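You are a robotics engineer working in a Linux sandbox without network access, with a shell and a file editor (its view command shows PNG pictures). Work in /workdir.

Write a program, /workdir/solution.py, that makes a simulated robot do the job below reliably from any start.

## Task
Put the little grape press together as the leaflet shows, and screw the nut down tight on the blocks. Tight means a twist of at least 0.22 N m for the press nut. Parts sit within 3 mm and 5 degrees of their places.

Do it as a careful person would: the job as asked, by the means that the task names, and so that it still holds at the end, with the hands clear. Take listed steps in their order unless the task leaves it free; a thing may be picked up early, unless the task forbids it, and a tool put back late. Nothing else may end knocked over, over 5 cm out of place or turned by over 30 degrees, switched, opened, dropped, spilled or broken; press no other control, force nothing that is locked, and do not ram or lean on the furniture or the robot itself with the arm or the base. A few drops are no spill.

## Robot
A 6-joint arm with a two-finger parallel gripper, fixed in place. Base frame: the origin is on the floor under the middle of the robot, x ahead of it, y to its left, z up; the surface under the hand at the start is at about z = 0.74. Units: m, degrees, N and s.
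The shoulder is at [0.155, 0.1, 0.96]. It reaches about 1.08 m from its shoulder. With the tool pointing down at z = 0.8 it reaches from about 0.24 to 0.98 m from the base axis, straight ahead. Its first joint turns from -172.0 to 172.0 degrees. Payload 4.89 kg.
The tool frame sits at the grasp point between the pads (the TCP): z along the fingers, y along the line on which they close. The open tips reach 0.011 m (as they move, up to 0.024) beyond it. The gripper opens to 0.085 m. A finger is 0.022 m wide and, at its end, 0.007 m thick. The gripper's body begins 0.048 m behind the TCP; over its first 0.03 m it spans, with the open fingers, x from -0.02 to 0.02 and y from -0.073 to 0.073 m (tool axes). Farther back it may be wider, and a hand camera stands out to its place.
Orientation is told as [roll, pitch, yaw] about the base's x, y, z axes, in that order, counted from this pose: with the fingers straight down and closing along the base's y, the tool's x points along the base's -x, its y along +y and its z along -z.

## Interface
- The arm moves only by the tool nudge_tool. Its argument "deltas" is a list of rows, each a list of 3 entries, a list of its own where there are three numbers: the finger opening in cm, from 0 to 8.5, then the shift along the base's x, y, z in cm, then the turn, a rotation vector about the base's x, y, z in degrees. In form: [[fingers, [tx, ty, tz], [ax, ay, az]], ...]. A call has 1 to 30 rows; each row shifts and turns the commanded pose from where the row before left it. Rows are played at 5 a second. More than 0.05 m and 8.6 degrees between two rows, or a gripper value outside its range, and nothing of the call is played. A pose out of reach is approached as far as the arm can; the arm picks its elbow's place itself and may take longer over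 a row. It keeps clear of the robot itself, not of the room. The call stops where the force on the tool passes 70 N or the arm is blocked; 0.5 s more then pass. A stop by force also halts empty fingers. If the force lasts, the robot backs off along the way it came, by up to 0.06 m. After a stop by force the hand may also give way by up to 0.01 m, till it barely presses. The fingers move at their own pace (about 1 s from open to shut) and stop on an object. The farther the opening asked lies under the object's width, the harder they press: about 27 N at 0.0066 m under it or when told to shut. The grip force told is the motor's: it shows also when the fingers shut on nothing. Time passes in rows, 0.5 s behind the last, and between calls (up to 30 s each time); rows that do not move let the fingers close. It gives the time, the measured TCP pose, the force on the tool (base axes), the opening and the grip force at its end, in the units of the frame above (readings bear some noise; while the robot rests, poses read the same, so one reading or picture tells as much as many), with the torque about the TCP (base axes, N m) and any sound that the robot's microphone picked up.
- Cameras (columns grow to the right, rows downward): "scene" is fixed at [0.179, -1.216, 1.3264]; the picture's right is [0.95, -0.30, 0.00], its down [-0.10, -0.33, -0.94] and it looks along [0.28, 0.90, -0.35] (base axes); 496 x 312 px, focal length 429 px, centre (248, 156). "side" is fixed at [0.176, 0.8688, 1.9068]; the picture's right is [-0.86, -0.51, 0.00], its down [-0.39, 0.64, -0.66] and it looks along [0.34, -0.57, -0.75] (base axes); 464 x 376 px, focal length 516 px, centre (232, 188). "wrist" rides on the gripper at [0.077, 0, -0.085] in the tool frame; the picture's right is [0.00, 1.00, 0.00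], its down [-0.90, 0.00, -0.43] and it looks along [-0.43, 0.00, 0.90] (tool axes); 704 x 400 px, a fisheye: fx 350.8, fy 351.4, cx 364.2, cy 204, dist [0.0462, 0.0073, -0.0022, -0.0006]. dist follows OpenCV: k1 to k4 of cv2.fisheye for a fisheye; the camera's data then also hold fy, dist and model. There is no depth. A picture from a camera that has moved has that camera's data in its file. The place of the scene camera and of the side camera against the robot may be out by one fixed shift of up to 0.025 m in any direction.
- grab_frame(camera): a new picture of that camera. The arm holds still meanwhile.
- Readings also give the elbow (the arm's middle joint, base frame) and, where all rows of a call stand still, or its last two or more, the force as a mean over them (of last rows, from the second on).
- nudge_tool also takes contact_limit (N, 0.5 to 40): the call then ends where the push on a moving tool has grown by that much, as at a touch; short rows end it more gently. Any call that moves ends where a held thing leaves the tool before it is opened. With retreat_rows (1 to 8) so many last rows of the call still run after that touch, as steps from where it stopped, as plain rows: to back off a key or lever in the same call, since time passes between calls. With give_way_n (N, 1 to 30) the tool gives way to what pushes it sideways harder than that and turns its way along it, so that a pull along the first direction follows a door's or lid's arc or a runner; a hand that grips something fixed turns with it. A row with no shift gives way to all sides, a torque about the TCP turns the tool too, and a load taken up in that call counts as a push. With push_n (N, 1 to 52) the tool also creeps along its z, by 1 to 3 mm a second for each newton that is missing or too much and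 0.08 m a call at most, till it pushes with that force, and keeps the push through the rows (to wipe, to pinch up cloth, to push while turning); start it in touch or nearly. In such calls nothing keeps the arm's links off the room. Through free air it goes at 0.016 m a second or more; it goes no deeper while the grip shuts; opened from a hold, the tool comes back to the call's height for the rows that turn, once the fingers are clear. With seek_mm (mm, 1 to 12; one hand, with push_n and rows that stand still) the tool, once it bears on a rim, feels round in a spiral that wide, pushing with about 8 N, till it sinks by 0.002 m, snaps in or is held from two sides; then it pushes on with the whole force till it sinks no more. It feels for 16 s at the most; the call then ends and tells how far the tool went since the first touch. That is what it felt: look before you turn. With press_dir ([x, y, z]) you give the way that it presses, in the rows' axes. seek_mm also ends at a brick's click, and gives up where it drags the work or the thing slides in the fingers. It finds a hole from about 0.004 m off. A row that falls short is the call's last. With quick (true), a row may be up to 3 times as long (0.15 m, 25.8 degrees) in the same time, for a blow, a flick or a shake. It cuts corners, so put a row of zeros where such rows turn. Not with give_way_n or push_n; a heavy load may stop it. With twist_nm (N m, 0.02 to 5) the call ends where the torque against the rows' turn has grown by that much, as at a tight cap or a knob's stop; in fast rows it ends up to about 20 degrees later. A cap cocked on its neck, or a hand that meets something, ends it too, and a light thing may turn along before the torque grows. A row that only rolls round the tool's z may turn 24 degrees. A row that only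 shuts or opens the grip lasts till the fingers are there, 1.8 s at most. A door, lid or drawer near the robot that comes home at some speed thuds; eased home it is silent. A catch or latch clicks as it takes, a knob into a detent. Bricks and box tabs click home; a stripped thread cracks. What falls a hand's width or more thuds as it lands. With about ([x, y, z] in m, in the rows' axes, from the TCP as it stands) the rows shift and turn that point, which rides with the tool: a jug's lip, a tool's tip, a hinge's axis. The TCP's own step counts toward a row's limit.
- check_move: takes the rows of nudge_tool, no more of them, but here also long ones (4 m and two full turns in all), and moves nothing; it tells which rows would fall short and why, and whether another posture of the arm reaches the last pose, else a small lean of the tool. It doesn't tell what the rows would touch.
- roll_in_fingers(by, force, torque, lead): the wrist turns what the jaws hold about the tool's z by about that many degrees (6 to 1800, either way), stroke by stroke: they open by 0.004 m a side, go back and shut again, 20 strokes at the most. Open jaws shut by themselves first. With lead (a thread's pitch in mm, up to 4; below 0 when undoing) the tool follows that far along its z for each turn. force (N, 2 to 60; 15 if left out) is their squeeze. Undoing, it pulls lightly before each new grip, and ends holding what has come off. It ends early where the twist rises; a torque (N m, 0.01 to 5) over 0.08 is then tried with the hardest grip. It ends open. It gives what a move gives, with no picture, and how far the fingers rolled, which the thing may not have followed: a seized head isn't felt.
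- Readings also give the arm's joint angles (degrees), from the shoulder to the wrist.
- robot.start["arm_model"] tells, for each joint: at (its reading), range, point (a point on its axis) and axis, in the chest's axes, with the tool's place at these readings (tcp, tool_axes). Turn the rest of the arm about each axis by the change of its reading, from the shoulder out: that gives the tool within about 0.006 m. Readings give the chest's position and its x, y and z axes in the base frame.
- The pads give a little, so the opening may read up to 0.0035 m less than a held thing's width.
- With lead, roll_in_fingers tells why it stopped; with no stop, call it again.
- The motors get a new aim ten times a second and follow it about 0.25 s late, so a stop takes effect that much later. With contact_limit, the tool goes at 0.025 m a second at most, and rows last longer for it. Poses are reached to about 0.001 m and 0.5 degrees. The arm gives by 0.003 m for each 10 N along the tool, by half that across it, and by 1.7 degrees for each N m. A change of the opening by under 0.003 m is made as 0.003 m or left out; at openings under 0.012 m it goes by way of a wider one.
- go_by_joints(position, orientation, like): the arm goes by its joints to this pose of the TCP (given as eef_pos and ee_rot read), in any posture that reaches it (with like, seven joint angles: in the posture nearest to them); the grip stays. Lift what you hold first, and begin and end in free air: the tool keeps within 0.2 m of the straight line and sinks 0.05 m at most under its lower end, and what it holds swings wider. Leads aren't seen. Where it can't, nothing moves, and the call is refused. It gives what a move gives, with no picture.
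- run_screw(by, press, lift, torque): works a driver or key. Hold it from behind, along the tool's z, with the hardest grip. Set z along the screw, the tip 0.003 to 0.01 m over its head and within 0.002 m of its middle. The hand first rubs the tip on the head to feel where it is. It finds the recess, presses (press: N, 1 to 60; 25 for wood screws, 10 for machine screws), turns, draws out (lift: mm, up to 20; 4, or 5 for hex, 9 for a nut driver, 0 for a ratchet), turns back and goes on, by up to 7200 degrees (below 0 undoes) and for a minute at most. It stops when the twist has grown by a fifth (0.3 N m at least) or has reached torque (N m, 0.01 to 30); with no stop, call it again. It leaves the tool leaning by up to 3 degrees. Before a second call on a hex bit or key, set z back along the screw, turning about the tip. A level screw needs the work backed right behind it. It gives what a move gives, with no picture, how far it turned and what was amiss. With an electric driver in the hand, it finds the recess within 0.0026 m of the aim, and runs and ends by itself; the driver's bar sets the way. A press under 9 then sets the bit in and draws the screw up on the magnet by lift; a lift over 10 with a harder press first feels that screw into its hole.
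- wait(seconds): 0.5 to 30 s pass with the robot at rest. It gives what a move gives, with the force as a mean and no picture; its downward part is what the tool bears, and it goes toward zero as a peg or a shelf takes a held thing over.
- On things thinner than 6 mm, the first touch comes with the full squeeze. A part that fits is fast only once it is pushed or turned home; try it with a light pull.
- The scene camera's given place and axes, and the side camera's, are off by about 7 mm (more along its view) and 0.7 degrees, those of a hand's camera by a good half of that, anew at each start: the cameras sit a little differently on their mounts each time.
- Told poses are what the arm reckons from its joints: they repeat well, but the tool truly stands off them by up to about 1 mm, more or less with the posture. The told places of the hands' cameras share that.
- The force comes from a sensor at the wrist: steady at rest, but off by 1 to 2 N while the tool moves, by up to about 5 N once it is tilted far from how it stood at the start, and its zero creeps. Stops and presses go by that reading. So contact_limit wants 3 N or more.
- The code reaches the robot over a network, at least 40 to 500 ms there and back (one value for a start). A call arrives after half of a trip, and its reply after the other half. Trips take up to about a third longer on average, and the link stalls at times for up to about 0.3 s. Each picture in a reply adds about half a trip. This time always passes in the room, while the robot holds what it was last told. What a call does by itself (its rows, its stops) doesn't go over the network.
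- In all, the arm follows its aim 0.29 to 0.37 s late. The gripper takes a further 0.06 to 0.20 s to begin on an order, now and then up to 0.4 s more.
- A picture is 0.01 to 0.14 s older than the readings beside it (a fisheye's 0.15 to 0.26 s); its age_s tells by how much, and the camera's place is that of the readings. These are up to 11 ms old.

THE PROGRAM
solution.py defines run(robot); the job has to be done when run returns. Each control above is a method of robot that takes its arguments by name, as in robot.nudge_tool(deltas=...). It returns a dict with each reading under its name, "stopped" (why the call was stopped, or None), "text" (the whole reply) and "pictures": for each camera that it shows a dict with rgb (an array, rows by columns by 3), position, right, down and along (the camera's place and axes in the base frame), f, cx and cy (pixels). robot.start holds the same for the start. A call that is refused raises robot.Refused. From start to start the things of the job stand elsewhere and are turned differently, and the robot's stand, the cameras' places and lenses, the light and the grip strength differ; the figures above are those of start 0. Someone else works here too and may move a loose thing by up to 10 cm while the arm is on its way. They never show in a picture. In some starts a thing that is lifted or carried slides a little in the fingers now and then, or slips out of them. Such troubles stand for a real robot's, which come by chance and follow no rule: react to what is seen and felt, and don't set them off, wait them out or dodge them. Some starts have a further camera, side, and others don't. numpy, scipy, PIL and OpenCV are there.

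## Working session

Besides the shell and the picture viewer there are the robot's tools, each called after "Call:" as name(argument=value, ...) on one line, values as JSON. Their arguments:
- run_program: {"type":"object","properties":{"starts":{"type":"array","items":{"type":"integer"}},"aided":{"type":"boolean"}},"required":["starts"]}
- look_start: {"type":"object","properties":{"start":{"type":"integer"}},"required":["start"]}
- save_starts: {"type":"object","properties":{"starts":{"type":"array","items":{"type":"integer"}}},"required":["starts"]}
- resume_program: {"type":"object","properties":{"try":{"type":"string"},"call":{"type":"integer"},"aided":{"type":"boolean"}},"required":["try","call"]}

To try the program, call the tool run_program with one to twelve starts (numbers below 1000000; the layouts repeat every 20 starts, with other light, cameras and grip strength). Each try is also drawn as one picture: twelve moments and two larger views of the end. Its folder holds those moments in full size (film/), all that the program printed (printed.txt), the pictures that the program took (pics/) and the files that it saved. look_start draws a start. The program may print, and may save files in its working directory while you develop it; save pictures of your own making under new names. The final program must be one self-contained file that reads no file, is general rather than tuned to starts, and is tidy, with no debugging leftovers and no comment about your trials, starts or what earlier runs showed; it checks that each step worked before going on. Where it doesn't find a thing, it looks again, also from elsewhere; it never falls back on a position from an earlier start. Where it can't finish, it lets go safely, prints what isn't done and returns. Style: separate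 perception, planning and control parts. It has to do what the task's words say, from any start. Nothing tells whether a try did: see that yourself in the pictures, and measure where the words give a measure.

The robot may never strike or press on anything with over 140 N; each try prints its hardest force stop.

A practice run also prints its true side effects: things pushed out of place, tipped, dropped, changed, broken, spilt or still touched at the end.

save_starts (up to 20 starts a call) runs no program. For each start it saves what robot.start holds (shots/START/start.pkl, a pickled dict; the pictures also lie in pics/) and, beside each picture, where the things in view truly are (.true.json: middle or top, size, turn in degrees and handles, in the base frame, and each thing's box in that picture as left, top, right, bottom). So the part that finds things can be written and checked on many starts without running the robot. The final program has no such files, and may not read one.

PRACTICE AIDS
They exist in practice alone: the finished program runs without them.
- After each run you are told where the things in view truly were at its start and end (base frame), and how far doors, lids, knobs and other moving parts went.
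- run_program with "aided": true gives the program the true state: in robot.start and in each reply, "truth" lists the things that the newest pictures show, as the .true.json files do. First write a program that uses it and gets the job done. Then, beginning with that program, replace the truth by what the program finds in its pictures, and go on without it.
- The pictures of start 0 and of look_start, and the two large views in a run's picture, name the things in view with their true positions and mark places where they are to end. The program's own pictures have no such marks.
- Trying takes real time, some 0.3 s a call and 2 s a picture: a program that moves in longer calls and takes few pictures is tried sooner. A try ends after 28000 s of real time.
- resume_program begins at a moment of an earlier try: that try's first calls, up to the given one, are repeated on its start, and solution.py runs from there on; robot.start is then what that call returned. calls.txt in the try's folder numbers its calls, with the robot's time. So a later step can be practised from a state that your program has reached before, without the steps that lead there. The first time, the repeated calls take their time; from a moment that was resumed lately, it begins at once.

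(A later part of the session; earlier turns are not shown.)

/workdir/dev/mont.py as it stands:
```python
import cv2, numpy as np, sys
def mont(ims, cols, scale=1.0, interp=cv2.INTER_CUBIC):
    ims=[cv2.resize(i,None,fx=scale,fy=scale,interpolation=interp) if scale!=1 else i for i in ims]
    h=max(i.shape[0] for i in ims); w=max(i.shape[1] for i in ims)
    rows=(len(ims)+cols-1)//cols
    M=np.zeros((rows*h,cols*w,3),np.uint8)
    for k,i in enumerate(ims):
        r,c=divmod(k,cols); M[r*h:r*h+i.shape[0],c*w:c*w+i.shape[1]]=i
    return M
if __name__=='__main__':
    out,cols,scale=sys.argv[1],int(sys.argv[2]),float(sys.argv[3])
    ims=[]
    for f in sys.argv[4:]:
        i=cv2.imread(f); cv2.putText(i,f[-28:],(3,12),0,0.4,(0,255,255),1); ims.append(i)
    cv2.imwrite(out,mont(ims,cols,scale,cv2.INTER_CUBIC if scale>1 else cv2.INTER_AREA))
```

View /workdir/tmp/a.png

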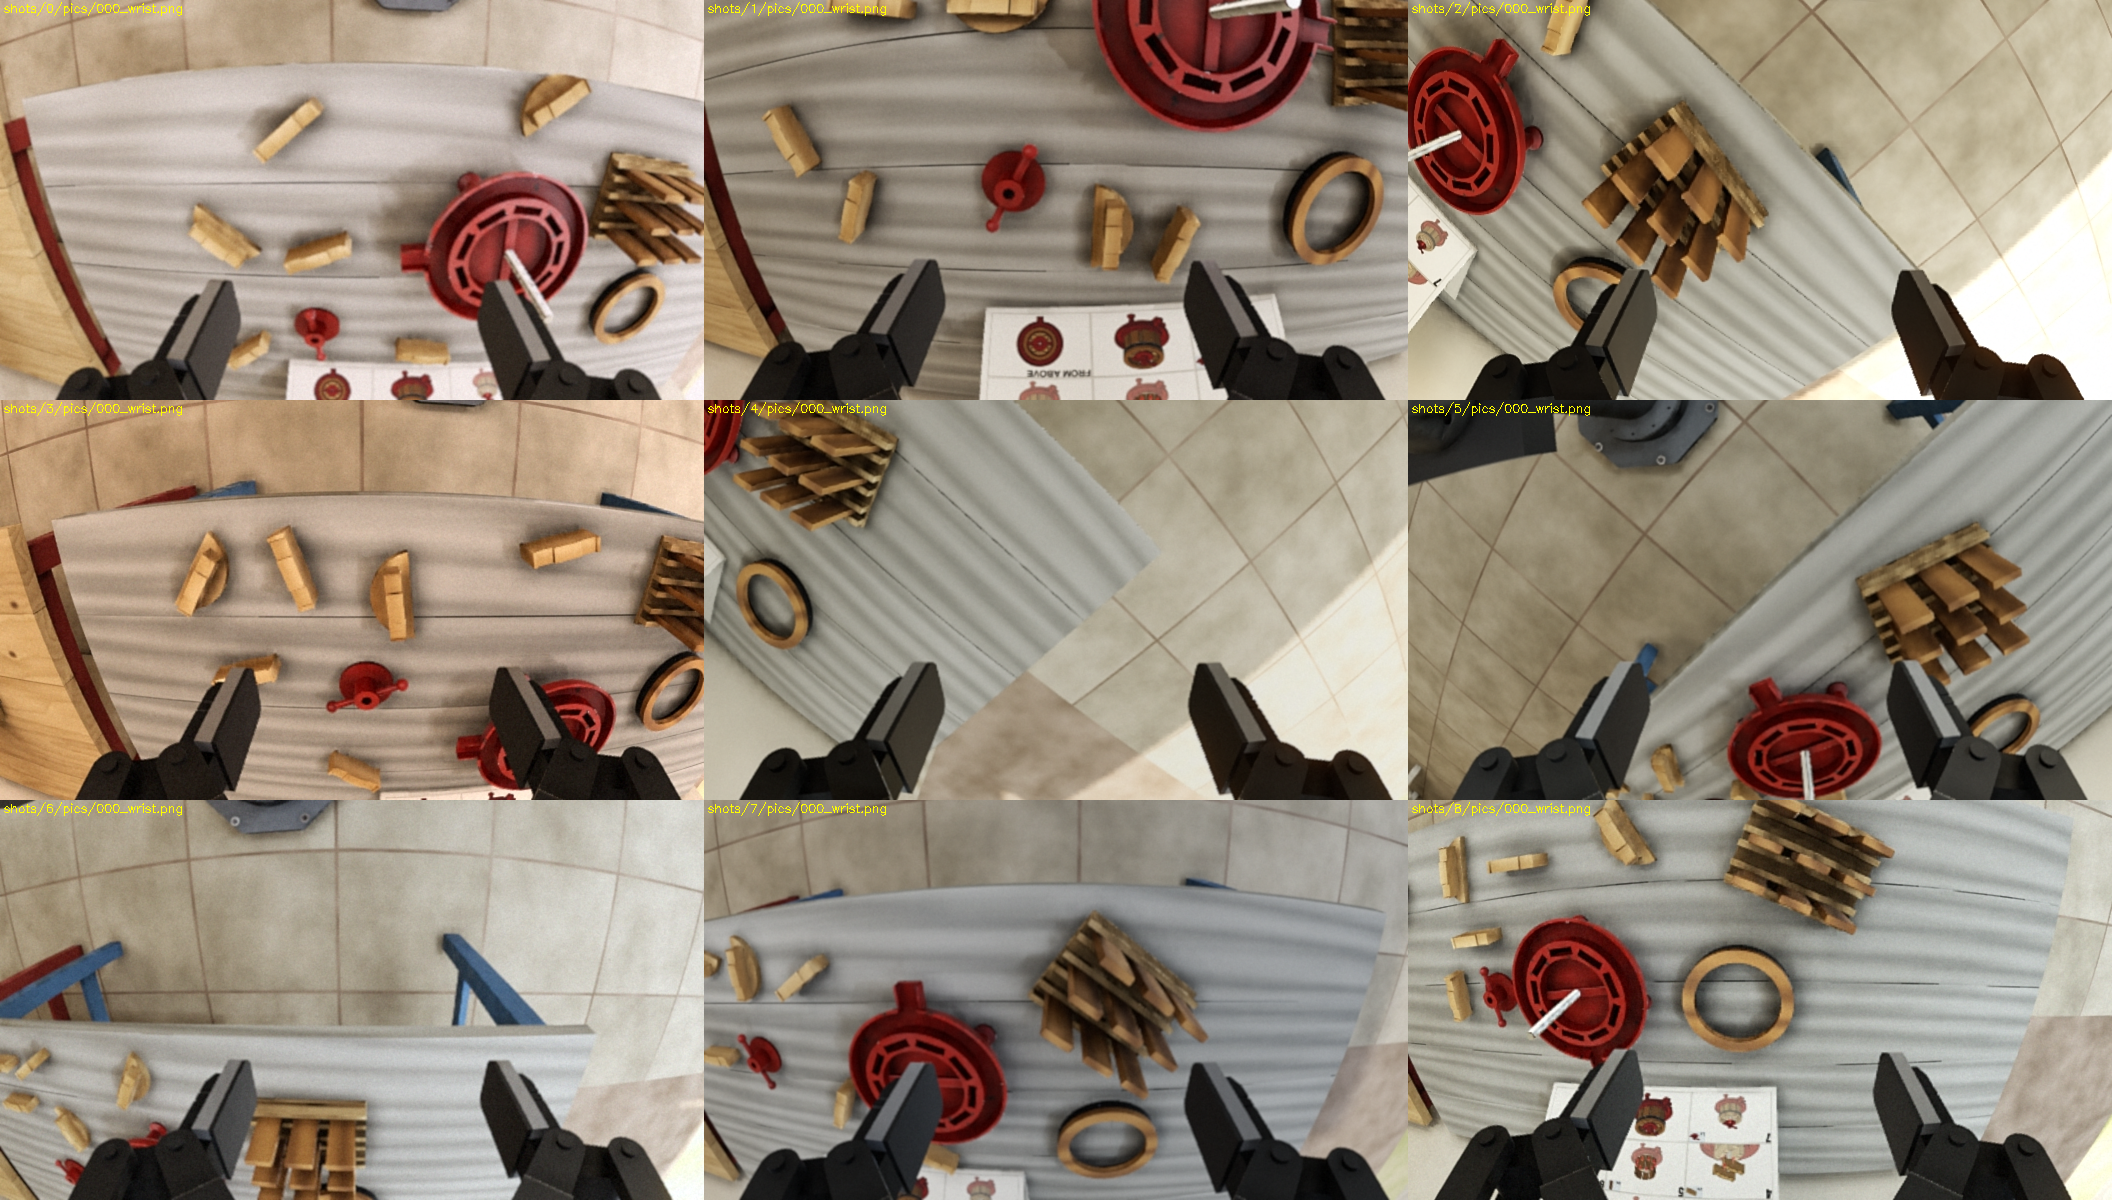

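View /workdir/tmp/b.png

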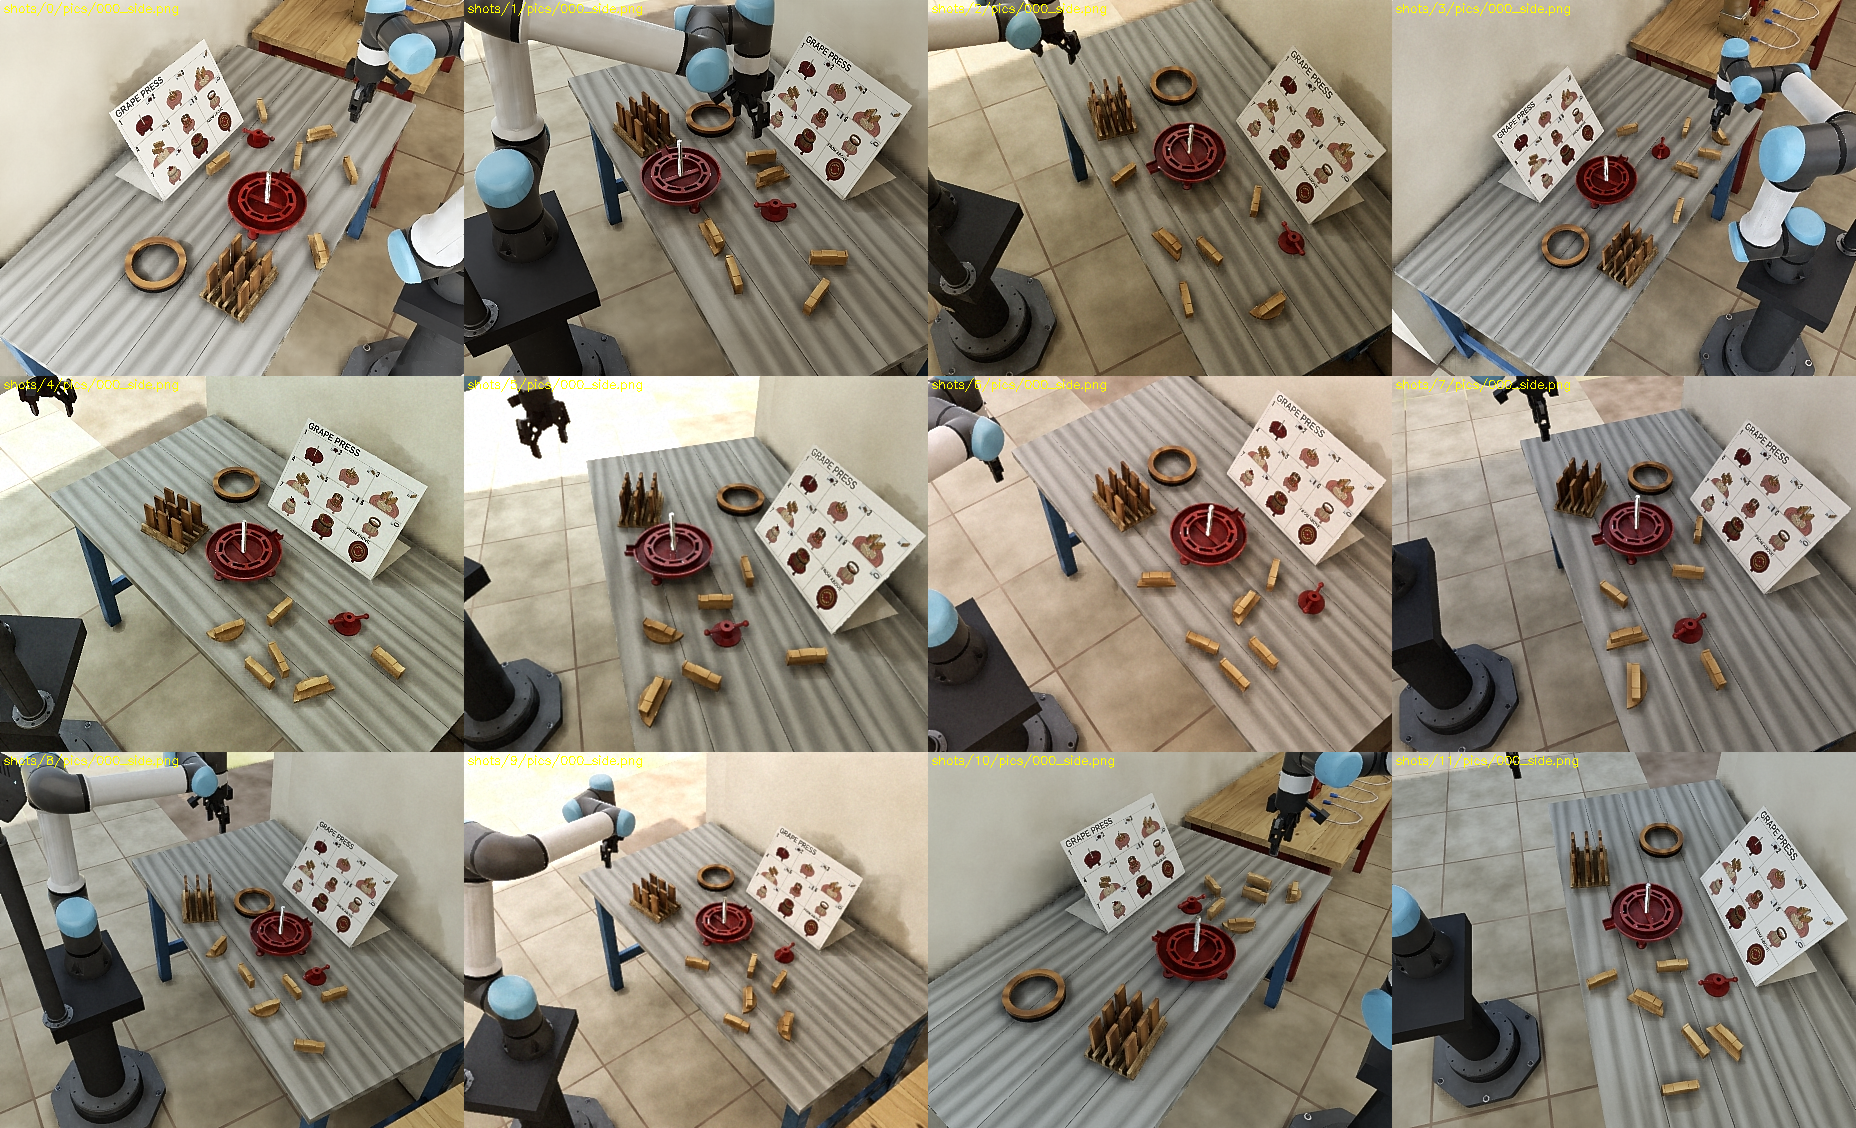

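```bash
cd /workdir; cat > dev/lay.py <<'E'
import json,glob,pickle
for s in range(20):
    st=pickle.load(open(f'shots/{s}/start.pkl','rb'))
    seen={}
    for f in glob.glob(f'shots/{s}/pics/*.true.json'):
        for t in json.load(open(f))['things']:
            seen[(t['name'],tuple(t['centre']))]=t
    print('==',s,st['eef_pos'],st['ee_rot'],st['joint angles'],st['chest position'],st['arm_model']['point'][1],list(st['pictures']))
    stv=[t for k,t in seen.items() if k[0]=='oak stave']
    import numpy as np
    print('   staves',len(stv),np.mean([t['centre'] for t in stv],0).round(3),stv[0]['yaw'],stv[0]['size'],set(t['yaw'] for t in stv))
    print('   ',' | '.join(f"{t['name']} {t['centre']} {t['yaw']} {t['size']}" for k,t in sorted(seen.items()) if k[0]=='grape press'))
    print('   ',' | '.join(f"{t['name'][:5]} {t['centre'][:2]} {t['yaw']}" for k,t in sorted(seen.items()) if k[0] not in('oak stave','grape press')), set(tuple(t['size']) for t in seen.values()))
E
python3 dev/lay.py
```

```text
== 0 [0.4226, -0.16, 1.0595] [0.0, 0.0, 0.0] [-43.6, -15.4, 0.0, 115.4, 100.0, 90.0, -43.6] [0.0002, -0.0001, 0.9599] [0.1551, 0.1, 0.0] ['scene', 'wrist', 'side']
   staves 9 [0.521 0.262 0.798] -93.0 [0.036, 0.01, 0.1] {-93.0}
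    grape press [0.575, 0.011, 0.827] 4.0 [0.218, 0.244, 0.173]
    half  [0.386, 0.067] 128.0 | half  [0.583, -0.351] -131.0 | notch [0.431, -0.241] 130.0 | notch [0.593, -0.215] 111.0 | notch [0.787, -0.06] 78.0 | notch [0.793, -0.345] 130.0 {(0.108, 0.047, 0.036), (0.036, 0.01, 0.1), (0.218, 0.244, 0.173), (0.086, 0.018, 0.038)}
== 1 [0.5966, -0.0922, 1.0222] [0.0, 0.0, 0.0] [-24.0, 7.3, 0.0, 100.2, 107.4, 90.0, -24.0] [0.0001, -0.0001, 0.9599] [0.1161, 0.1261, 0.0] ['scene', 'wrist', 'side']
   staves 9 [0.483 0.298 0.798] -80.0 [0.036, 0.01, 0.1] {-80.0}
    grape press [0.485, 0.05, 0.827] 179.0 [0.218, 0.244, 0.173]
    half  [0.484, -0.162] -95.0 | half  [0.723, -0.038] -1.0 | notch [0.467, -0.29] 76.0 | notch [0.602, -0.427] -155.0 | notch [0.692, -0.349] 152.0 | notch [0.74, 0.035] -17.0 {(0.108, 0.047, 0.036), (0.036, 0.01, 0.1), (0.218, 0.244, 0.173), (0.086, 0.018, 0.038)}
== 2 [0.4945, -0.2234, 1.0473] [-0.1, 0.0, 0.1] [-43.1, -1.4, 0.0, 105.5, 104.1, 90.1, -43.2] [0.0001, -0.0001, 0.96] [0.1543, 0.1007, 0.0] ['scene', 'wrist', 'side']
   staves 9 [ 0.58  -0.33   0.798] -146.0 [0.036, 0.01, 0.1] {-146.0}
    grape press [0.473, -0.606, 0.827] -137.0 [0.218, 0.244, 0.173]
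    half  [0.098, -0.944] 141.0 | half  [0.2, -0.644] -121.0 | notch [0.05, -0.731] 28.0 | notch [0.202, -0.753] 58.0 | notch [0.367, -0.448] 152.0 | notch [0.394, -0.839] 5.0 {(0.108, 0.047, 0.036), (0.036, 0.01, 0.1), (0.218, 0.244, 0.173), (0.086, 0.018, 0.038)}
== 3 [0.4391, -0.2396, 1.0248] [0.0, -0.1, -0.1] [-49.7, -6.3, 0.0, 113.5, 107.2, 90.0, -49.6] [0.0001, -0.0001, 0.9601] [0.1652, 0.0893, 0.0] ['scene', 'wrist', 'side']
   staves 9 [0.505 0.232 0.798] -93.0 [0.036, 0.01, 0.1] {-93.0}
    grape press [0.729, 0.006, 0.827] 4.0 [0.218, 0.244, 0.173]
    half  [0.5, -0.43] -35.0 | half  [0.526, -0.214] -173.0 | notch [0.457, -0.023] 106.0 | notch [0.485, -0.319] 18.0 | notch [0.625, -0.396] -74.0 | notch [0.817, -0.26] -125.0 {(0.108, 0.047, 0.036), (0.036, 0.01, 0.1), (0.218, 0.244, 0.173), (0.086, 0.018, 0.038)}
== 4 [0.6342, -0.0818, 1.0935] [0.0, -0.1, 0.0] [-21.5, 10.1, 0.0, 86.2, 96.3, 89.9, -21.5] [0.0002, 0.0, 0.9599] [0.1106, 0.1284, 0.0] ['scene', 'wrist', 'side']
   staves 9 [ 0.549 -0.399  0.798] -122.0 [0.036, 0.01, 0.1] {-122.0}
    grape press [0.433, -0.626, 0.827] 39.0 [0.218, 0.244, 0.173]
    half  [0.032, -0.795] -67.0 | half  [0.177, -0.588] 116.0 | notch [0.057, -0.671] 47.0 | notch [0.096, -0.717] 25.0 | notch [0.105, -0.986] 41.0 | notch [0.243, -0.72] 140.0 {(0.108, 0.047, 0.036), (0.036, 0.01, 0.1), (0.218, 0.244, 0.173), (0.086, 0.018, 0.038)}
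== 5 [0.2494, 0.3795, 1.0434] [0.1, -0.1, 0.0] [45.0, -10.7, 0.0, 114.3, 103.7, 90.0, 45.0] [-0.0, -0.0, 0.9601] [-0.0377, 0.0975, 0.0] ['scene', 'wrist', 'side']
   staves 9 [0.347 0.587 0.798] -63.0 [0.036, 0.01, 0.1] {-63.0}
    grape press [0.558, 0.422, 0.827] -63.0 [0.218, 0.244, 0.173]
    half  [0.668, 0.195] -177.0 | half  [0.744, 0.048] 98.0 | notch [0.744, 0.339] 30.0 | notch [0.769, 0.478] -54.0 | notch [0.812, 0.139] 1.0 | notch [0.993, 0.293] -147.0 {(0.108, 0.047, 0.036), (0.036, 0.01, 0.1), (0.218, 0.244, 0.173), (0.086, 0.018, 0.038)}
== 6 [0.3575, 0.276, 1.0373] [0.0, 0.1, 0.0] [23.5, -13.2, 0.0, 117.2, 103.9, 89.9, 23.5] [0.0002, 0.0001, 0.96] [0.0049, 0.1265, 0.0] ['scene', 'wrist', 'side']
   staves 9 [0.68  0.194 0.798] -90.0 [0.036, 0.01, 0.1] {-90.0}
    grape press [0.801, -0.075, 0.827] 94.0 [0.218, 0.244, 0.173]
    half  [0.598, -0.085] -35.0 | half  [0.732, -0.294] 16.0 | notch [0.574, -0.316] 117.0 | notch [0.583, -0.429] -85.0 | notch [0.679, -0.428] -88.0 | notch [0.859, -0.273] 36.0 {(0.108, 0.047, 0.036), (0.036, 0.01, 0.1), (0.218, 0.244, 0.173), (0.086, 0.018, 0.038)}
== 7 [0.542, 0.1436, 1.0573] [0.2, 0.1, 0.0] [1.0, 0.3, 0.0, 102.3, 102.5, 89.8, 1.0] [-0.0, -0.0, 0.96] [0.0575, 0.138, 0.0] ['scene', 'wrist', 'side']
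   staves 9 [0.642 0.205 0.798] -127.0 [0.036, 0.01, 0.1] {-127.0}
    grape press [0.73, -0.037, 0.827] -90.0 [0.218, 0.244, 0.173]
    half  [0.576, -0.465] -111.0 | half  [0.594, -0.34] -5.0 | notch [0.608, -0.216] -62.0 | notch [0.751, -0.497] -91.0 | notch [0.827, -0.217] -28.0 | notch [0.93, -0.08] -122.0 {(0.108, 0.047, 0.036), (0.036, 0.01, 0.1), (0.218, 0.244, 0.173), (0.086, 0.018, 0.038)}
== 8 [0.5843, 0.0988, 1.1181] [0.0, 0.0, 0.0] [-3.9, 3.4, 0.0, 90.2, 93.6, 90.0, -3.9] [-0.0, 0.0, 0.96] [0.0694, 0.1377, 0.0] ['scene', 'wrist', 'side']
   staves 9 [0.528 0.146 0.798] -112.0 [0.036, 0.01, 0.1] {-112.0}
    grape press [0.707, -0.168, 0.827] 94.0 [0.218, 0.244, 0.173]
    half  [0.491, -0.094] -148.0 | half  [0.497, -0.407] 174.0 | notch [0.505, -0.259] 88.0 | notch [0.53, -0.588] 143.0 | notch [0.61, -0.372] -89.0 | notch [0.714, -0.462] 172.0 {(0.108, 0.047, 0.036), (0.036, 0.01, 0.1), (0.218, 0.244, 0.173), (0.086, 0.018, 0.038)}
== 9 [0.178, 0.6094, 1.0407] [0.0, 0.0, -0.1] [66.6, 16.8, 0.0, 85.5, 102.4, 90.0, 66.7] [-0.0001, -0.0001, 0.96] [-0.0667, 0.0548, 0.0] ['scene', 'wrist', 'side']
   staves 9 [0.291 0.718 0.798] -35.0 [0.036, 0.01, 0.1] {-35.0}
    grape press [0.587, 0.616, 0.827] 140.0 [0.218, 0.244, 0.173]
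    half  [0.701, 0.287] -86.0 | half  [0.818, 0.201] 84.0 | notch [0.507, 0.416] 170.0 | notch [0.667, 0.179] -22.0 | notch [0.697, 0.431] 83.0 | notch [0.794, 0.373] -114.0 {(0.108, 0.047, 0.036), (0.036, 0.01, 0.1), (0.218, 0.244, 0.173), (0.086, 0.018, 0.038)}
== 10 [0.5496, -0.2114, 1.0302] [-0.1, 0.0, 0.0] [-37.9, 5.4, 0.0, 101.0, 106.5, 90.1, -37.8] [0.0, -0.0001, 0.9601] [0.1447, 0.109, 0.0] ['scene', 'wrist', 'side']
   staves 9 [0.632 0.353 0.798] -82.0 [0.036, 0.01, 0.1] {-82.0}
    grape press [0.649, 0.048, 0.827] 94.0 [0.218, 0.244, 0.173]
    half  [0.532, -0.425] 107.0 | half  [0.601, -0.162] 39.0 | notch [0.634, -0.327] -177.0 | notch [0.658, -0.409] -2.0 | notch [0.702, -0.185] 90.0 | notch [0.776, -0.288] -32.0 {(0.108, 0.047, 0.036), (0.036, 0.01, 0.1), (0.218, 0.244, 0.173), (0.086, 0.018, 0.038)}
== 11 [0.3947, 0.441, 1.0488] [0.0, -0.1, 0.0] [38.8, 7.5, 0.0, 95.9, 103.4, 90.0, 38.8] [-0.0001, 0.0001, 0.9601] [-0.0264, 0.1076, 0.0] ['scene', 'wrist', 'side']
   staves 9 [0.562 0.281 0.798] -97.0 [0.036, 0.01, 0.1] {-97.0}
    grape press [0.682, 0.015, 0.827] -83.0 [0.218, 0.244, 0.173]
    half  [0.634, -0.247] -42.0 | half  [0.804, -0.394] -63.0 | notch [0.523, -0.161] -168.0 | notch [0.648, -0.485] 176.0 | notch [0.719, -0.385] -68.0 | notch [0.724, -0.162] 173.0 {(0.108, 0.047, 0.036), (0.036, 0.01, 0.1), (0.218, 0.244, 0.173), (0.086, 0.018, 0.038)}
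== 12 [0.2084, 0.3794, 1.1153] [0.0, 0.0, 0.0] [49.4, -14.6, 0.0, 106.6, 92.1, 90.0, 49.4] [0.0002, 0.0, 0.9599] [-0.0448, 0.0897, 0.0] ['scene', 'wrist', 'side']
   staves 9 [0.277 0.542 0.798] -44.0 [0.036, 0.01, 0.1] {-44.0}
    grape press [0.504, 0.453, 0.827] -41.0 [0.218, 0.244, 0.173]
    half  [0.599, 0.25] -46.0 | half  [0.706, 0.529] 132.0 | notch [0.679, 0.314] -132.0 | notch [0.69, 0.093] -63.0 | notch [0.713, 0.16] 155.0 | notch [0.721, 0.266] 82.0 {(0.108, 0.047, 0.036), (0.036, 0.01, 0.1), (0.218, 0.244, 0.173), (0.086, 0.018, 0.038)}
== 13 [0.5294, 0.3451, 1.0973] [0.0, -0.2, -0.1] [23.0, 10.3, 0.0, 85.4, 95.9, 90.1, 23.1] [0.0, 0.0001, 0.9601] [0.006, 0.127, 0.0] ['scene', 'wrist', 'side']
   staves 9 [0.565 0.253 0.798] -100.0 [0.036, 0.01, 0.1] {-100.0}
    grape press [0.599, 0.011, 0.827] -93.0 [0.218, 0.244, 0.173]
    half  [0.515, -0.406] -168.0 | half  [0.644, -0.185] 29.0 | notch [0.453, -0.289] -76.0 | notch [0.467, -0.16] 162.0 | notch [0.542, -0.303] 112.0 | notch [0.807, -0.154] -5.0 {(0.108, 0.047, 0.036), (0.036, 0.01, 0.1), (0.218, 0.244, 0.173), (0.086, 0.018, 0.038)}
== 14 [0.4541, -0.2061, 1.0973] [-0.1, 0.0, 0.1] [-45.1, -8.9, 0.0, 104.9, 96.0, 90.1, -45.2] [-0.0001, -0.0, 0.9601] [0.1578, 0.0974, 0.0] ['scene', 'wrist', 'side']
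   staves 9 [0.749 0.229 0.798] -76.0 [0.036, 0.01, 0.1] {-76.0}
    grape press [0.832, -0.026, 0.827] -82.0 [0.218, 0.244, 0.173]
    half  [0.613, -0.142] -66.0 | half  [0.652, -0.471] 84.0 | notch [0.593, -0.336] 75.0 | notch [0.704, -0.245] 11.0 | notch [0.779, -0.355] -115.0 | notch [0.876, -0.363] -165.0 {(0.108, 0.047, 0.036), (0.036, 0.01, 0.1), (0.218, 0.244, 0.173), (0.086, 0.018, 0.038)}
== 15 [0.4555, 0.3244, 1.0648] [0.0, 0.0, 0.0] [24.1, 1.3, 0.0, 100.2, 101.5, 90.0, 24.1] [0.0, -0.0001, 0.96] [0.0036, 0.1259, 0.0] ['scene', 'wrist', 'side']
   staves 9 [0.694 0.279 0.798] -87.0 [0.036, 0.01, 0.1] {-87.0}
    grape press [0.736, -0.001, 0.827] -101.0 [0.218, 0.244, 0.173]
    half  [0.56, -0.455] 93.0 | half  [0.619, -0.232] -85.0 | notch [0.711, -0.222] -10.0 | notch [0.752, -0.377] -23.0 | notch [0.81, -0.212] -134.0 | notch [0.914, -0.177] 166.0 {(0.108, 0.047, 0.036), (0.036, 0.01, 0.1), (0.218, 0.244, 0.173), (0.086, 0.018, 0.038)}
== 16 [0.5587, -0.0498, 1.0565] [0.1, -0.2, -0.1] [-21.3, 0.0, 0.0, 102.8, 102.9, 89.9, -21.2] [-0.0001, 0.0, 0.9602] [0.1101, 0.1286, 0.0] ['scene', 'wrist', 'side']
   staves 9 [0.623 0.167 0.798] -92.0 [0.036, 0.01, 0.1] {-92.0}
    grape press [0.8, -0.055, 0.827] -87.0 [0.218, 0.244, 0.173]
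    half  [0.632, -0.259] -111.0 | half  [0.642, -0.411] 11.0 | notch [0.553, -0.135] 124.0 | notch [0.557, -0.313] -93.0 | notch [0.672, -0.504] 130.0 | notch [0.755, -0.294] 83.0 {(0.108, 0.047, 0.036), (0.036, 0.01, 0.1), (0.218, 0.244, 0.173), (0.086, 0.018, 0.038)}
== 17 [-0.0856, -0.7712, 1.0306] [0.0, 0.0, 0.1] [-110.5, 41.5, 0.0, 49.4, 90.8, 90.0, -110.6] [-0.0001, 0.0, 0.9601] [0.1892, -0.0484, 0.0] ['scene', 'wrist', 'side']
   staves 9 [ 0.492 -0.27   0.798] -137.0 [0.036, 0.01, 0.1] {-137.0}
    grape press [0.42, -0.569, 0.827] -129.0 [0.218, 0.244, 0.173]
    half  [0.093, -0.756] -167.0 | half  [0.282, -0.427] 14.0 | notch [-0.017, -0.81] -82.0 | notch [0.164, -0.505] 68.0 | notch [0.215, -0.886] 26.0 | notch [0.26, -0.722] -20.0 {(0.108, 0.047, 0.036), (0.036, 0.01, 0.1), (0.218, 0.244, 0.173), (0.086, 0.018, 0.038)}
== 18 [0.5157, -0.2576, 1.0295] [0.0, 0.0, 0.0] [-44.3, 4.1, 0.0, 102.5, 106.6, 90.0, -44.3] [0.0001, 0.0001, 0.9601] [0.1564, 0.0987, 0.0] ['scene', 'wrist', 'side']
   staves 9 [0.56  0.173 0.798] -90.0 [0.036, 0.01, 0.1] {-90.0}
    grape press [0.648, -0.071, 0.827] -87.0 [0.218, 0.244, 0.173]
    half  [0.518, -0.332] 162.0 | half  [0.528, -0.481] 90.0 | notch [0.47, -0.217] 6.0 | notch [0.598, -0.24] -1.0 | notch [0.714, -0.289] -3.0 | notch [0.816, -0.252] 120.0 {(0.108, 0.047, 0.036), (0.036, 0.01, 0.1), (0.218, 0.244, 0.173), (0.086, 0.018, 0.038)}
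== 19 [0.5556, 0.2945, 1.0856] [0.0, -0.1, 0.1] [17.3, 9.7, 0.0, 87.8, 97.6, 90.0, 17.2] [0.0001, 0.0001, 0.9599] [0.019, 0.1318, 0.0] ['scene', 'wrist', 'side']
   staves 9 [0.713 0.221 0.798] -79.0 [0.036, 0.01, 0.1] {-79.0}
    grape press [0.707, -0.035, 0.827] -93.0 [0.218, 0.244, 0.173]
    half  [0.558, -0.354] -93.0 | half  [0.749, -0.244] -177.0 | notch [0.676, -0.456] 25.0 | notch [0.743, -0.382] -176.0 | notch [0.89, -0.363] 71.0 | notch [0.909, -0.228] -30.0 {(0.108, 0.047, 0.036), (0.036, 0.01, 0.1), (0.218, 0.244, 0.173), (0.086, 0.018, 0.038)}
```

```bash
cd /workdir; cat > dev/geo.py <<'E'
import numpy as np, cv2
from scipy.spatial.transform import Rotation as Rot
class Cam:
    def __init__(s,p):
        s.C=np.array(p['position'],float)
        R=np.array([p['right'],p['down'],p['along']],float)
        u,_,vt=np.linalg.svd(R); s.R=u@vt
        s.f=p['f']; s.fy=p.get('fy',p['f']); s.cx=p['cx']; s.cy=p['cy']
        s.k=np.array(p['dist'],float) if p.get('model')=='fisheye' else None
        s.rgb=p.get('rgb')
    def proj(s,P):
        q=(np.asarray(P,float)-s.C)@s.R.T
        if s.k is None:
            return np.stack([s.f*q[...,0]/q[...,2]+s.cx,s.fy*q[...,1]/q[...,2]+s.cy],-1)
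        r=np.hypot(q[...,0],q[...,1])+1e-12; th=np.arctan2(r,q[...,2]); t2=th*th
        d=th*(1+t2*(s.k[0]+t2*(s.k[1]+t2*(s.k[2]+t2*s.k[3]))))
        return np.stack([s.f*d*q[...,0]/r+s.cx,s.fy*d*q[...,1]/r+s.cy],-1)
    def ray(s,uv):
        uv=np.asarray(uv,float); x=(uv[...,0]-s.cx)/s.f; y=(uv[...,1]-s.cy)/s.fy
        if s.k is None: d=np.stack([x,y,np.ones_like(x)],-1)
        else:
            rd=np.hypot(x,y)+1e-12; th=rd.copy()
            for _ in range(8):
                t2=th*th; th=rd/(1+t2*(s.k[0]+t2*(s.k[1]+t2*(s.k[2]+t2*s.k[3]))))
            d=np.stack([np.sin(th)*x/rd,np.sin(th)*y/rd,np.cos(th)],-1)
        d=d@s.R; return d/np.linalg.norm(d,axis=-1,keepdims=True)
    def onz(s,uv,z):
        d=s.ray(uv); return s.C+d*((z-s.C[2])/d[...,2])[...,None]
def tri(cams,uvs):
    A=np.zeros((3,3));b=np.zeros(3)
    for c,uv in zip(cams,uvs):
        d=c.ray(uv);M=np.eye(3)-np.outer(d,d);A+=M;b+=M@c.C
    return np.linalg.solve(A,b)
E
python3 -c "
import sys; sys.path.insert(0,'dev')
from geo import *
import pickle
s=pickle.load(open('shots/0/start.pkl','rb'))
sd=Cam(s['pictures']['side']); sc=Cam(s['pictures']['scene']); w=Cam(s['pictures']['wrist'])
print(sd.onz([[243,116],[163,200]],0.745))
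print(tri([sd,sc],[(110,112),(352,93)]),tri([sd,sc],[(208,39),(425,123)]))
print('nut',w.onz([317,326],0.75),'hoop',w.onz([628,307],0.76), sd.onz([156,262],.76))
"; python3 dev/mont.py tmp/a.png 1 3 shots/0/pics/000_scene.png
```

```text
[[ 0.83711246 -0.30994679  0.745     ]
 [ 0.85095734  0.135006    0.745     ]]
[0.99537429 0.12750032 1.00837009] [ 0.96260576 -0.30014295  1.01111149]
nut [ 0.74472951 -0.23390654  0.75      ] hoop [0.73467572 0.31642976 0.76      ] [0.73274809 0.32681937 0.76      ]
```

View /workdir/tmp/a.png

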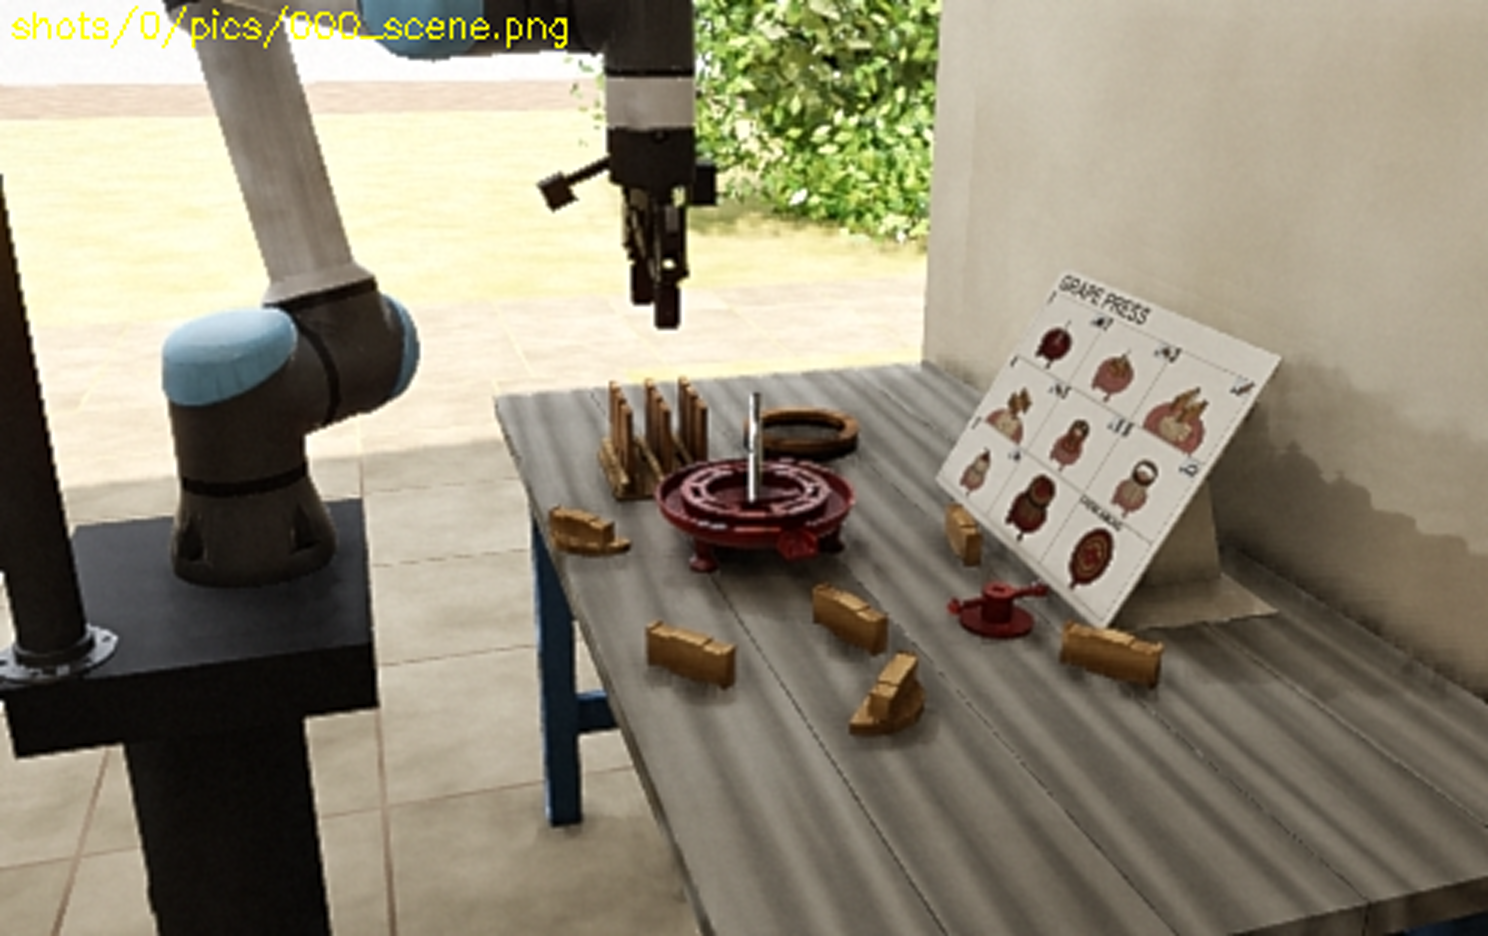

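```bash
cd /workdir; cat > dev/xlib.py <<'E'
import numpy as np, cv2, pickle
from scipy.spatial.transform import Rotation as Rot
R0=np.diag([-1.,1,-1])
CAMP=np.array([0.077,0,-0.085]); CAMA=np.array([-0.431,0,0.9024])
class Arm:
    def __init__(s,robot):
        s.r=robot; s.last=robot.start; s.p=np.array(robot.start['eef_pos'],float)
        s.R=Rot.from_euler('xyz',robot.start['ee_rot'],degrees=True); s.g=8.5; s.n=0; s.shots=[]
    def rows(s,p,R,step=0.045,ang=8.0):
        d=np.array(p)-s.p; rv=(R*s.R.inv()).as_rotvec(degrees=True)
        n=max(1,int(np.ceil(max(np.linalg.norm(d)/step,np.linalg.norm(rv)/ang))))
        return [[s.g,list(map(float,d*100/n)),list(map(float,rv/n))] for _ in range(n)]
    def go(s,p,R=None,step=0.045,ang=8.0,**kw):
        R=s.R if R is None else R
        rows=s.rows(p,R,step,ang)
        for i in range(0,len(rows),30):
            s.last=s.r.nudge_tool(deltas=rows[i:i+30],**kw)
            if s.last['stopped']: print('STOP',s.last['stopped']); break
        s.p=np.array(p,float); s.R=R
        return s.last
    def grip(s,g,**kw):
        s.g=g; s.last=s.r.nudge_tool(deltas=[[g,[0,0,0],[0,0,0]]],**kw); return s.last
    def look(s,target,dist,yaw,tilt):
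        "camera axis tilt from the vertical"
        R=Rot.from_euler('z',yaw,degrees=True)*Rot.from_euler('y',-(tilt-25.5),degrees=True)
        M=R.as_matrix()@R0
        C=np.array(target)-dist*(M@CAMA)
        return C-M@CAMP,R
    def snap(s,tag):
        r=s.r.grab_frame(camera='wrist'); p=dict(r['pictures']['wrist']); p['tag']=tag
        p['eef_pos']=s.last['eef_pos']; p['ee_rot']=s.last['ee_rot']; p['truth']=r.get('truth')
        s.shots.append(p); return r
    def save(s): pickle.dump(s.shots,open('shots.pkl','wb'))
E
cat dev/xlib.py > solution.py; cat >> solution.py <<'E'
def run(robot):
    a=Arm(robot)
    r=a.go([0.5,-0.16,1.1]); print(r['text'], r.keys(), r['pictures'].keys())
    b0=np.array([0.837,-0.31,0.745]); b1=np.array([0.851,0.135,0.745]); up=np.array([0.135,0,0.265])
    p,R=a.look(b0+(b1-b0)*.5+up*.55,0.36,0,60); a.go(p,R); r=a.snap('all'); print(r['text'],r.keys())
    for v in (0.76,0.47,0.2):
        for u in (0.83,0.5,0.17):
            t=b0+(b1-b0)*u+up*v
            p,R=a.look(t,0.165,0,55 if v>0.3 else 35); a.go(p,R); a.snap(f'leaf{u},{v}'); print(p,a.last['eef_pos'],a.last['ee_rot'])
    a.go(a.p+[-0.08,0,0.2])
    a.go([0.55,0,1.1],Rot.identity())
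    a.save()
E
```

```text
(no output)
```

Call:
run_program(starts=[0], aided=true)

```text
start 0: the program ran to its end; ended at 29 s after 23 calls; force stops 0; side effects: none; picture: runs/002_start0/film.png
truly, at the start (base frame, m): grape press middle [0.575, 0.011, 0.827], turned 4.0 degrees; half board middle [0.386, 0.067, 0.758], turned 128.0 degrees; half board middle [0.583, -0.351, 0.758], turned -131.0 degrees; notched block middle [0.593, -0.215, 0.759], turned 111.0 degrees; notched block middle [0.431, -0.241, 0.759], turned 130.0 degrees; notched block middle [0.787, -0.06, 0.759], turned 78.0 degrees; notched block middle [0.793, -0.345, 0.759], turned 130.0 degrees; oak stave middle [0.479, 0.317, 0.798], turned -93.0 degrees; oak stave middle [0.476, 0.265, 0.798], turned -93.0 degrees; oak stave middle [0.473, 0.213, 0.798], turned -93.0 degrees; oak stave middle [0.524, 0.314, 0.798], turned -93.0 degrees; oak stave middle [0.521, 0.262, 0.798], turned -93.0 degrees; oak stave middle [0.518, 0.21, 0.798], turned -93.0 degrees; oak stave middle [0.568, 0.312, 0.798], turned -93.0 degrees; oak stave middle [0.566, 0.26, 0.798], turned -93.0 degrees; oak stave middle [0.563, 0.208, 0.798], turned -93.0 degrees
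truly, at the end (base frame, m): grape press middle [0.575, 0.011, 0.827], turned 4.0 degrees; half board middle [0.386, 0.067, 0.758], turned 128.0 degrees; half board middle [0.583, -0.351, 0.758], turned -131.0 degrees; notched block middle [0.593, -0.215, 0.759], turned 111.0 degrees; notched block middle [0.431, -0.241, 0.759], turned 130.0 degrees; notched block middle [0.787, -0.06, 0.759], turned 78.0 degrees; notched block middle [0.793, -0.345, 0.759], turned 130.0 degrees; oak stave middle [0.479, 0.317, 0.798], turned -93.0 degrees; oak stave middle [0.476, 0.265, 0.798], turned -93.0 degrees; oak stave middle [0.473, 0.213, 0.798], turned -93.0 degrees; oak stave middle [0.524, 0.314, 0.798], turned -93.0 degrees; oak stave middle [0.521, 0.262, 0.798], turned -93.0 degrees; oak stave middle [0.518, 0.21, 0.798], turned -93.0 degrees; oak stave middle [0.568, 0.312, 0.798], turned -93.0 degrees; oak stave middle [0.566, 0.26, 0.798], turned -93.0 degrees; oak stave middle [0.563, 0.208, 0.798], turned -93.0 degrees
time_s: 1.2
eef_pos: [0.4997, -0.1594, 1.0998]
ee_rot: [0.0, 0.2, 0.0]
wrist_force: [-0.2, 0.0, 0.2]
torque: [-0.02, -0.03, 0.01]
gripper_width: 0.0853
grasp_force: 0.0
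joint angles: [-36.5, -5.5, 0.0, 101.5, 95.9, 90.1, -36.5]
elbow: [0.031, 0.0301, 1.3831]
joints allow a turn about the tool's z of: [210.0, -130.0]
chest position: [0.0002, -0.0001, 0.9599]
chest axes: [[1.0, 0.0, 0.0], [0.0, 1.0, 0.0], [0.0, 0.0, 1.0]] dict_keys(['stopped', 'text', 'time_s', 'eef_pos', 'ee_rot', 'wrist_force', 'torque', 'gripper_width', 'grasp_force', 'joint angles', 'elbow', "joints allow a turn about the tool's z of", 'chest position', 'chest axes', 'truth', 'pictures']) dict_keys([])
taken dict_keys(['stopped', 'text', 'taken', 'truth', 'pictures'])
[0.92487815 0.05935    1.00491016] [0.9246, 0.0597, 1.0054] [-0.3, -29.6, 0.0]
[ 0.92025815 -0.0875      1.00491016] [0.9203, -0.0862, 1.0048] [-0.2, -29.7, 0.0]
[ 0.91563815 -0.23435     1.00491016] [0.915, -0.2329, 1.0056] [0.0, -29.6, 0.0]
[0.88572815 0.05935    0.92806016] [0.8858, 0.0595, 0.928] [0.0, -29.6, 0.0]
[ 0.88110815 -0.0875      0.92806016] [0.8809, -0.0874, 0.9287] [0.1, -29.6, 0.0]
[ 0.87648815 -0.23435     0.92806016] [0.8758, -0.2341, 0.9286] [0.1, -29.6, 0.0]
[0.87087841 0.05935    0.86199101] [0.8705, 0.0599, 0.8624] [-0.1, -9.7, -0.1]
[ 0.86625841 -0.0875      0.86199101] [0.8656, -0.087, 0.863] [0.1, -9.7, -0.1]
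[ 0.86163841 -0.23435     0.86199101] [0.8607, -0.2335, 0.8623] [0.2, -9.7, -0.1]
```

```bash
cd /workdir; ls -R runs/002_start0 | head -80; cat runs/002_start0/calls.txt | head
```

```text
runs/002_start0:
calls.txt
film
film.png
pics
printed.txt
shots.pkl
solution.py

runs/002_start0/film:
00_0s.png
01_0s.png
02_6s.png
03_6s.png
04_14s.png
05_14s.png
06_20s.png
07_20s.png
08_26s.png
09_26s.png
10_29s.png
11_29s.png

runs/002_start0/pics:
000_scene.json
000_scene.png
000_side.json
000_side.png
000_wrist.json
000_wrist.png
003_wrist.json
003_wrist.png
006_wrist.json
006_wrist.png
008_wrist.json
008_wrist.png
010_wrist.json
010_wrist.png
013_wrist.json
013_wrist.png
015_wrist.json
015_wrist.png
017_wrist.json
017_wrist.png
020_wrist.json
020_wrist.png
022_wrist.json
022_wrist.png
024_wrist.json
024_wrist.png
1 1.2 s nudge_tool
2 3.2 s nudge_tool
3 3.4 s grab_frame
4 5.5 s nudge_tool
5 5.7 s grab_frame
6 8.3 s nudge_tool
7 8.4 s grab_frame
8 10.2 s nudge_tool
9 10.4 s grab_frame
10 13.6 s nudge_tool
```

```bash
cd /workdir; python3 -c "
import sys; sys.path.insert(0,'dev')
from mont import *
import pickle
S=pickle.load(open('runs/002_start0/shots.pkl','rb'))
ims=[s['rgb'][::-1,::-1,::-1].copy() for s in S]
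cv2.imwrite('tmp/a.png',mont(ims[:1],1,2.5))
cv2.imwrite('tmp/b.png',mont([i[:,130:570] for i in ims[1:]],3,1.4))
"
```

```text
(no output)
```

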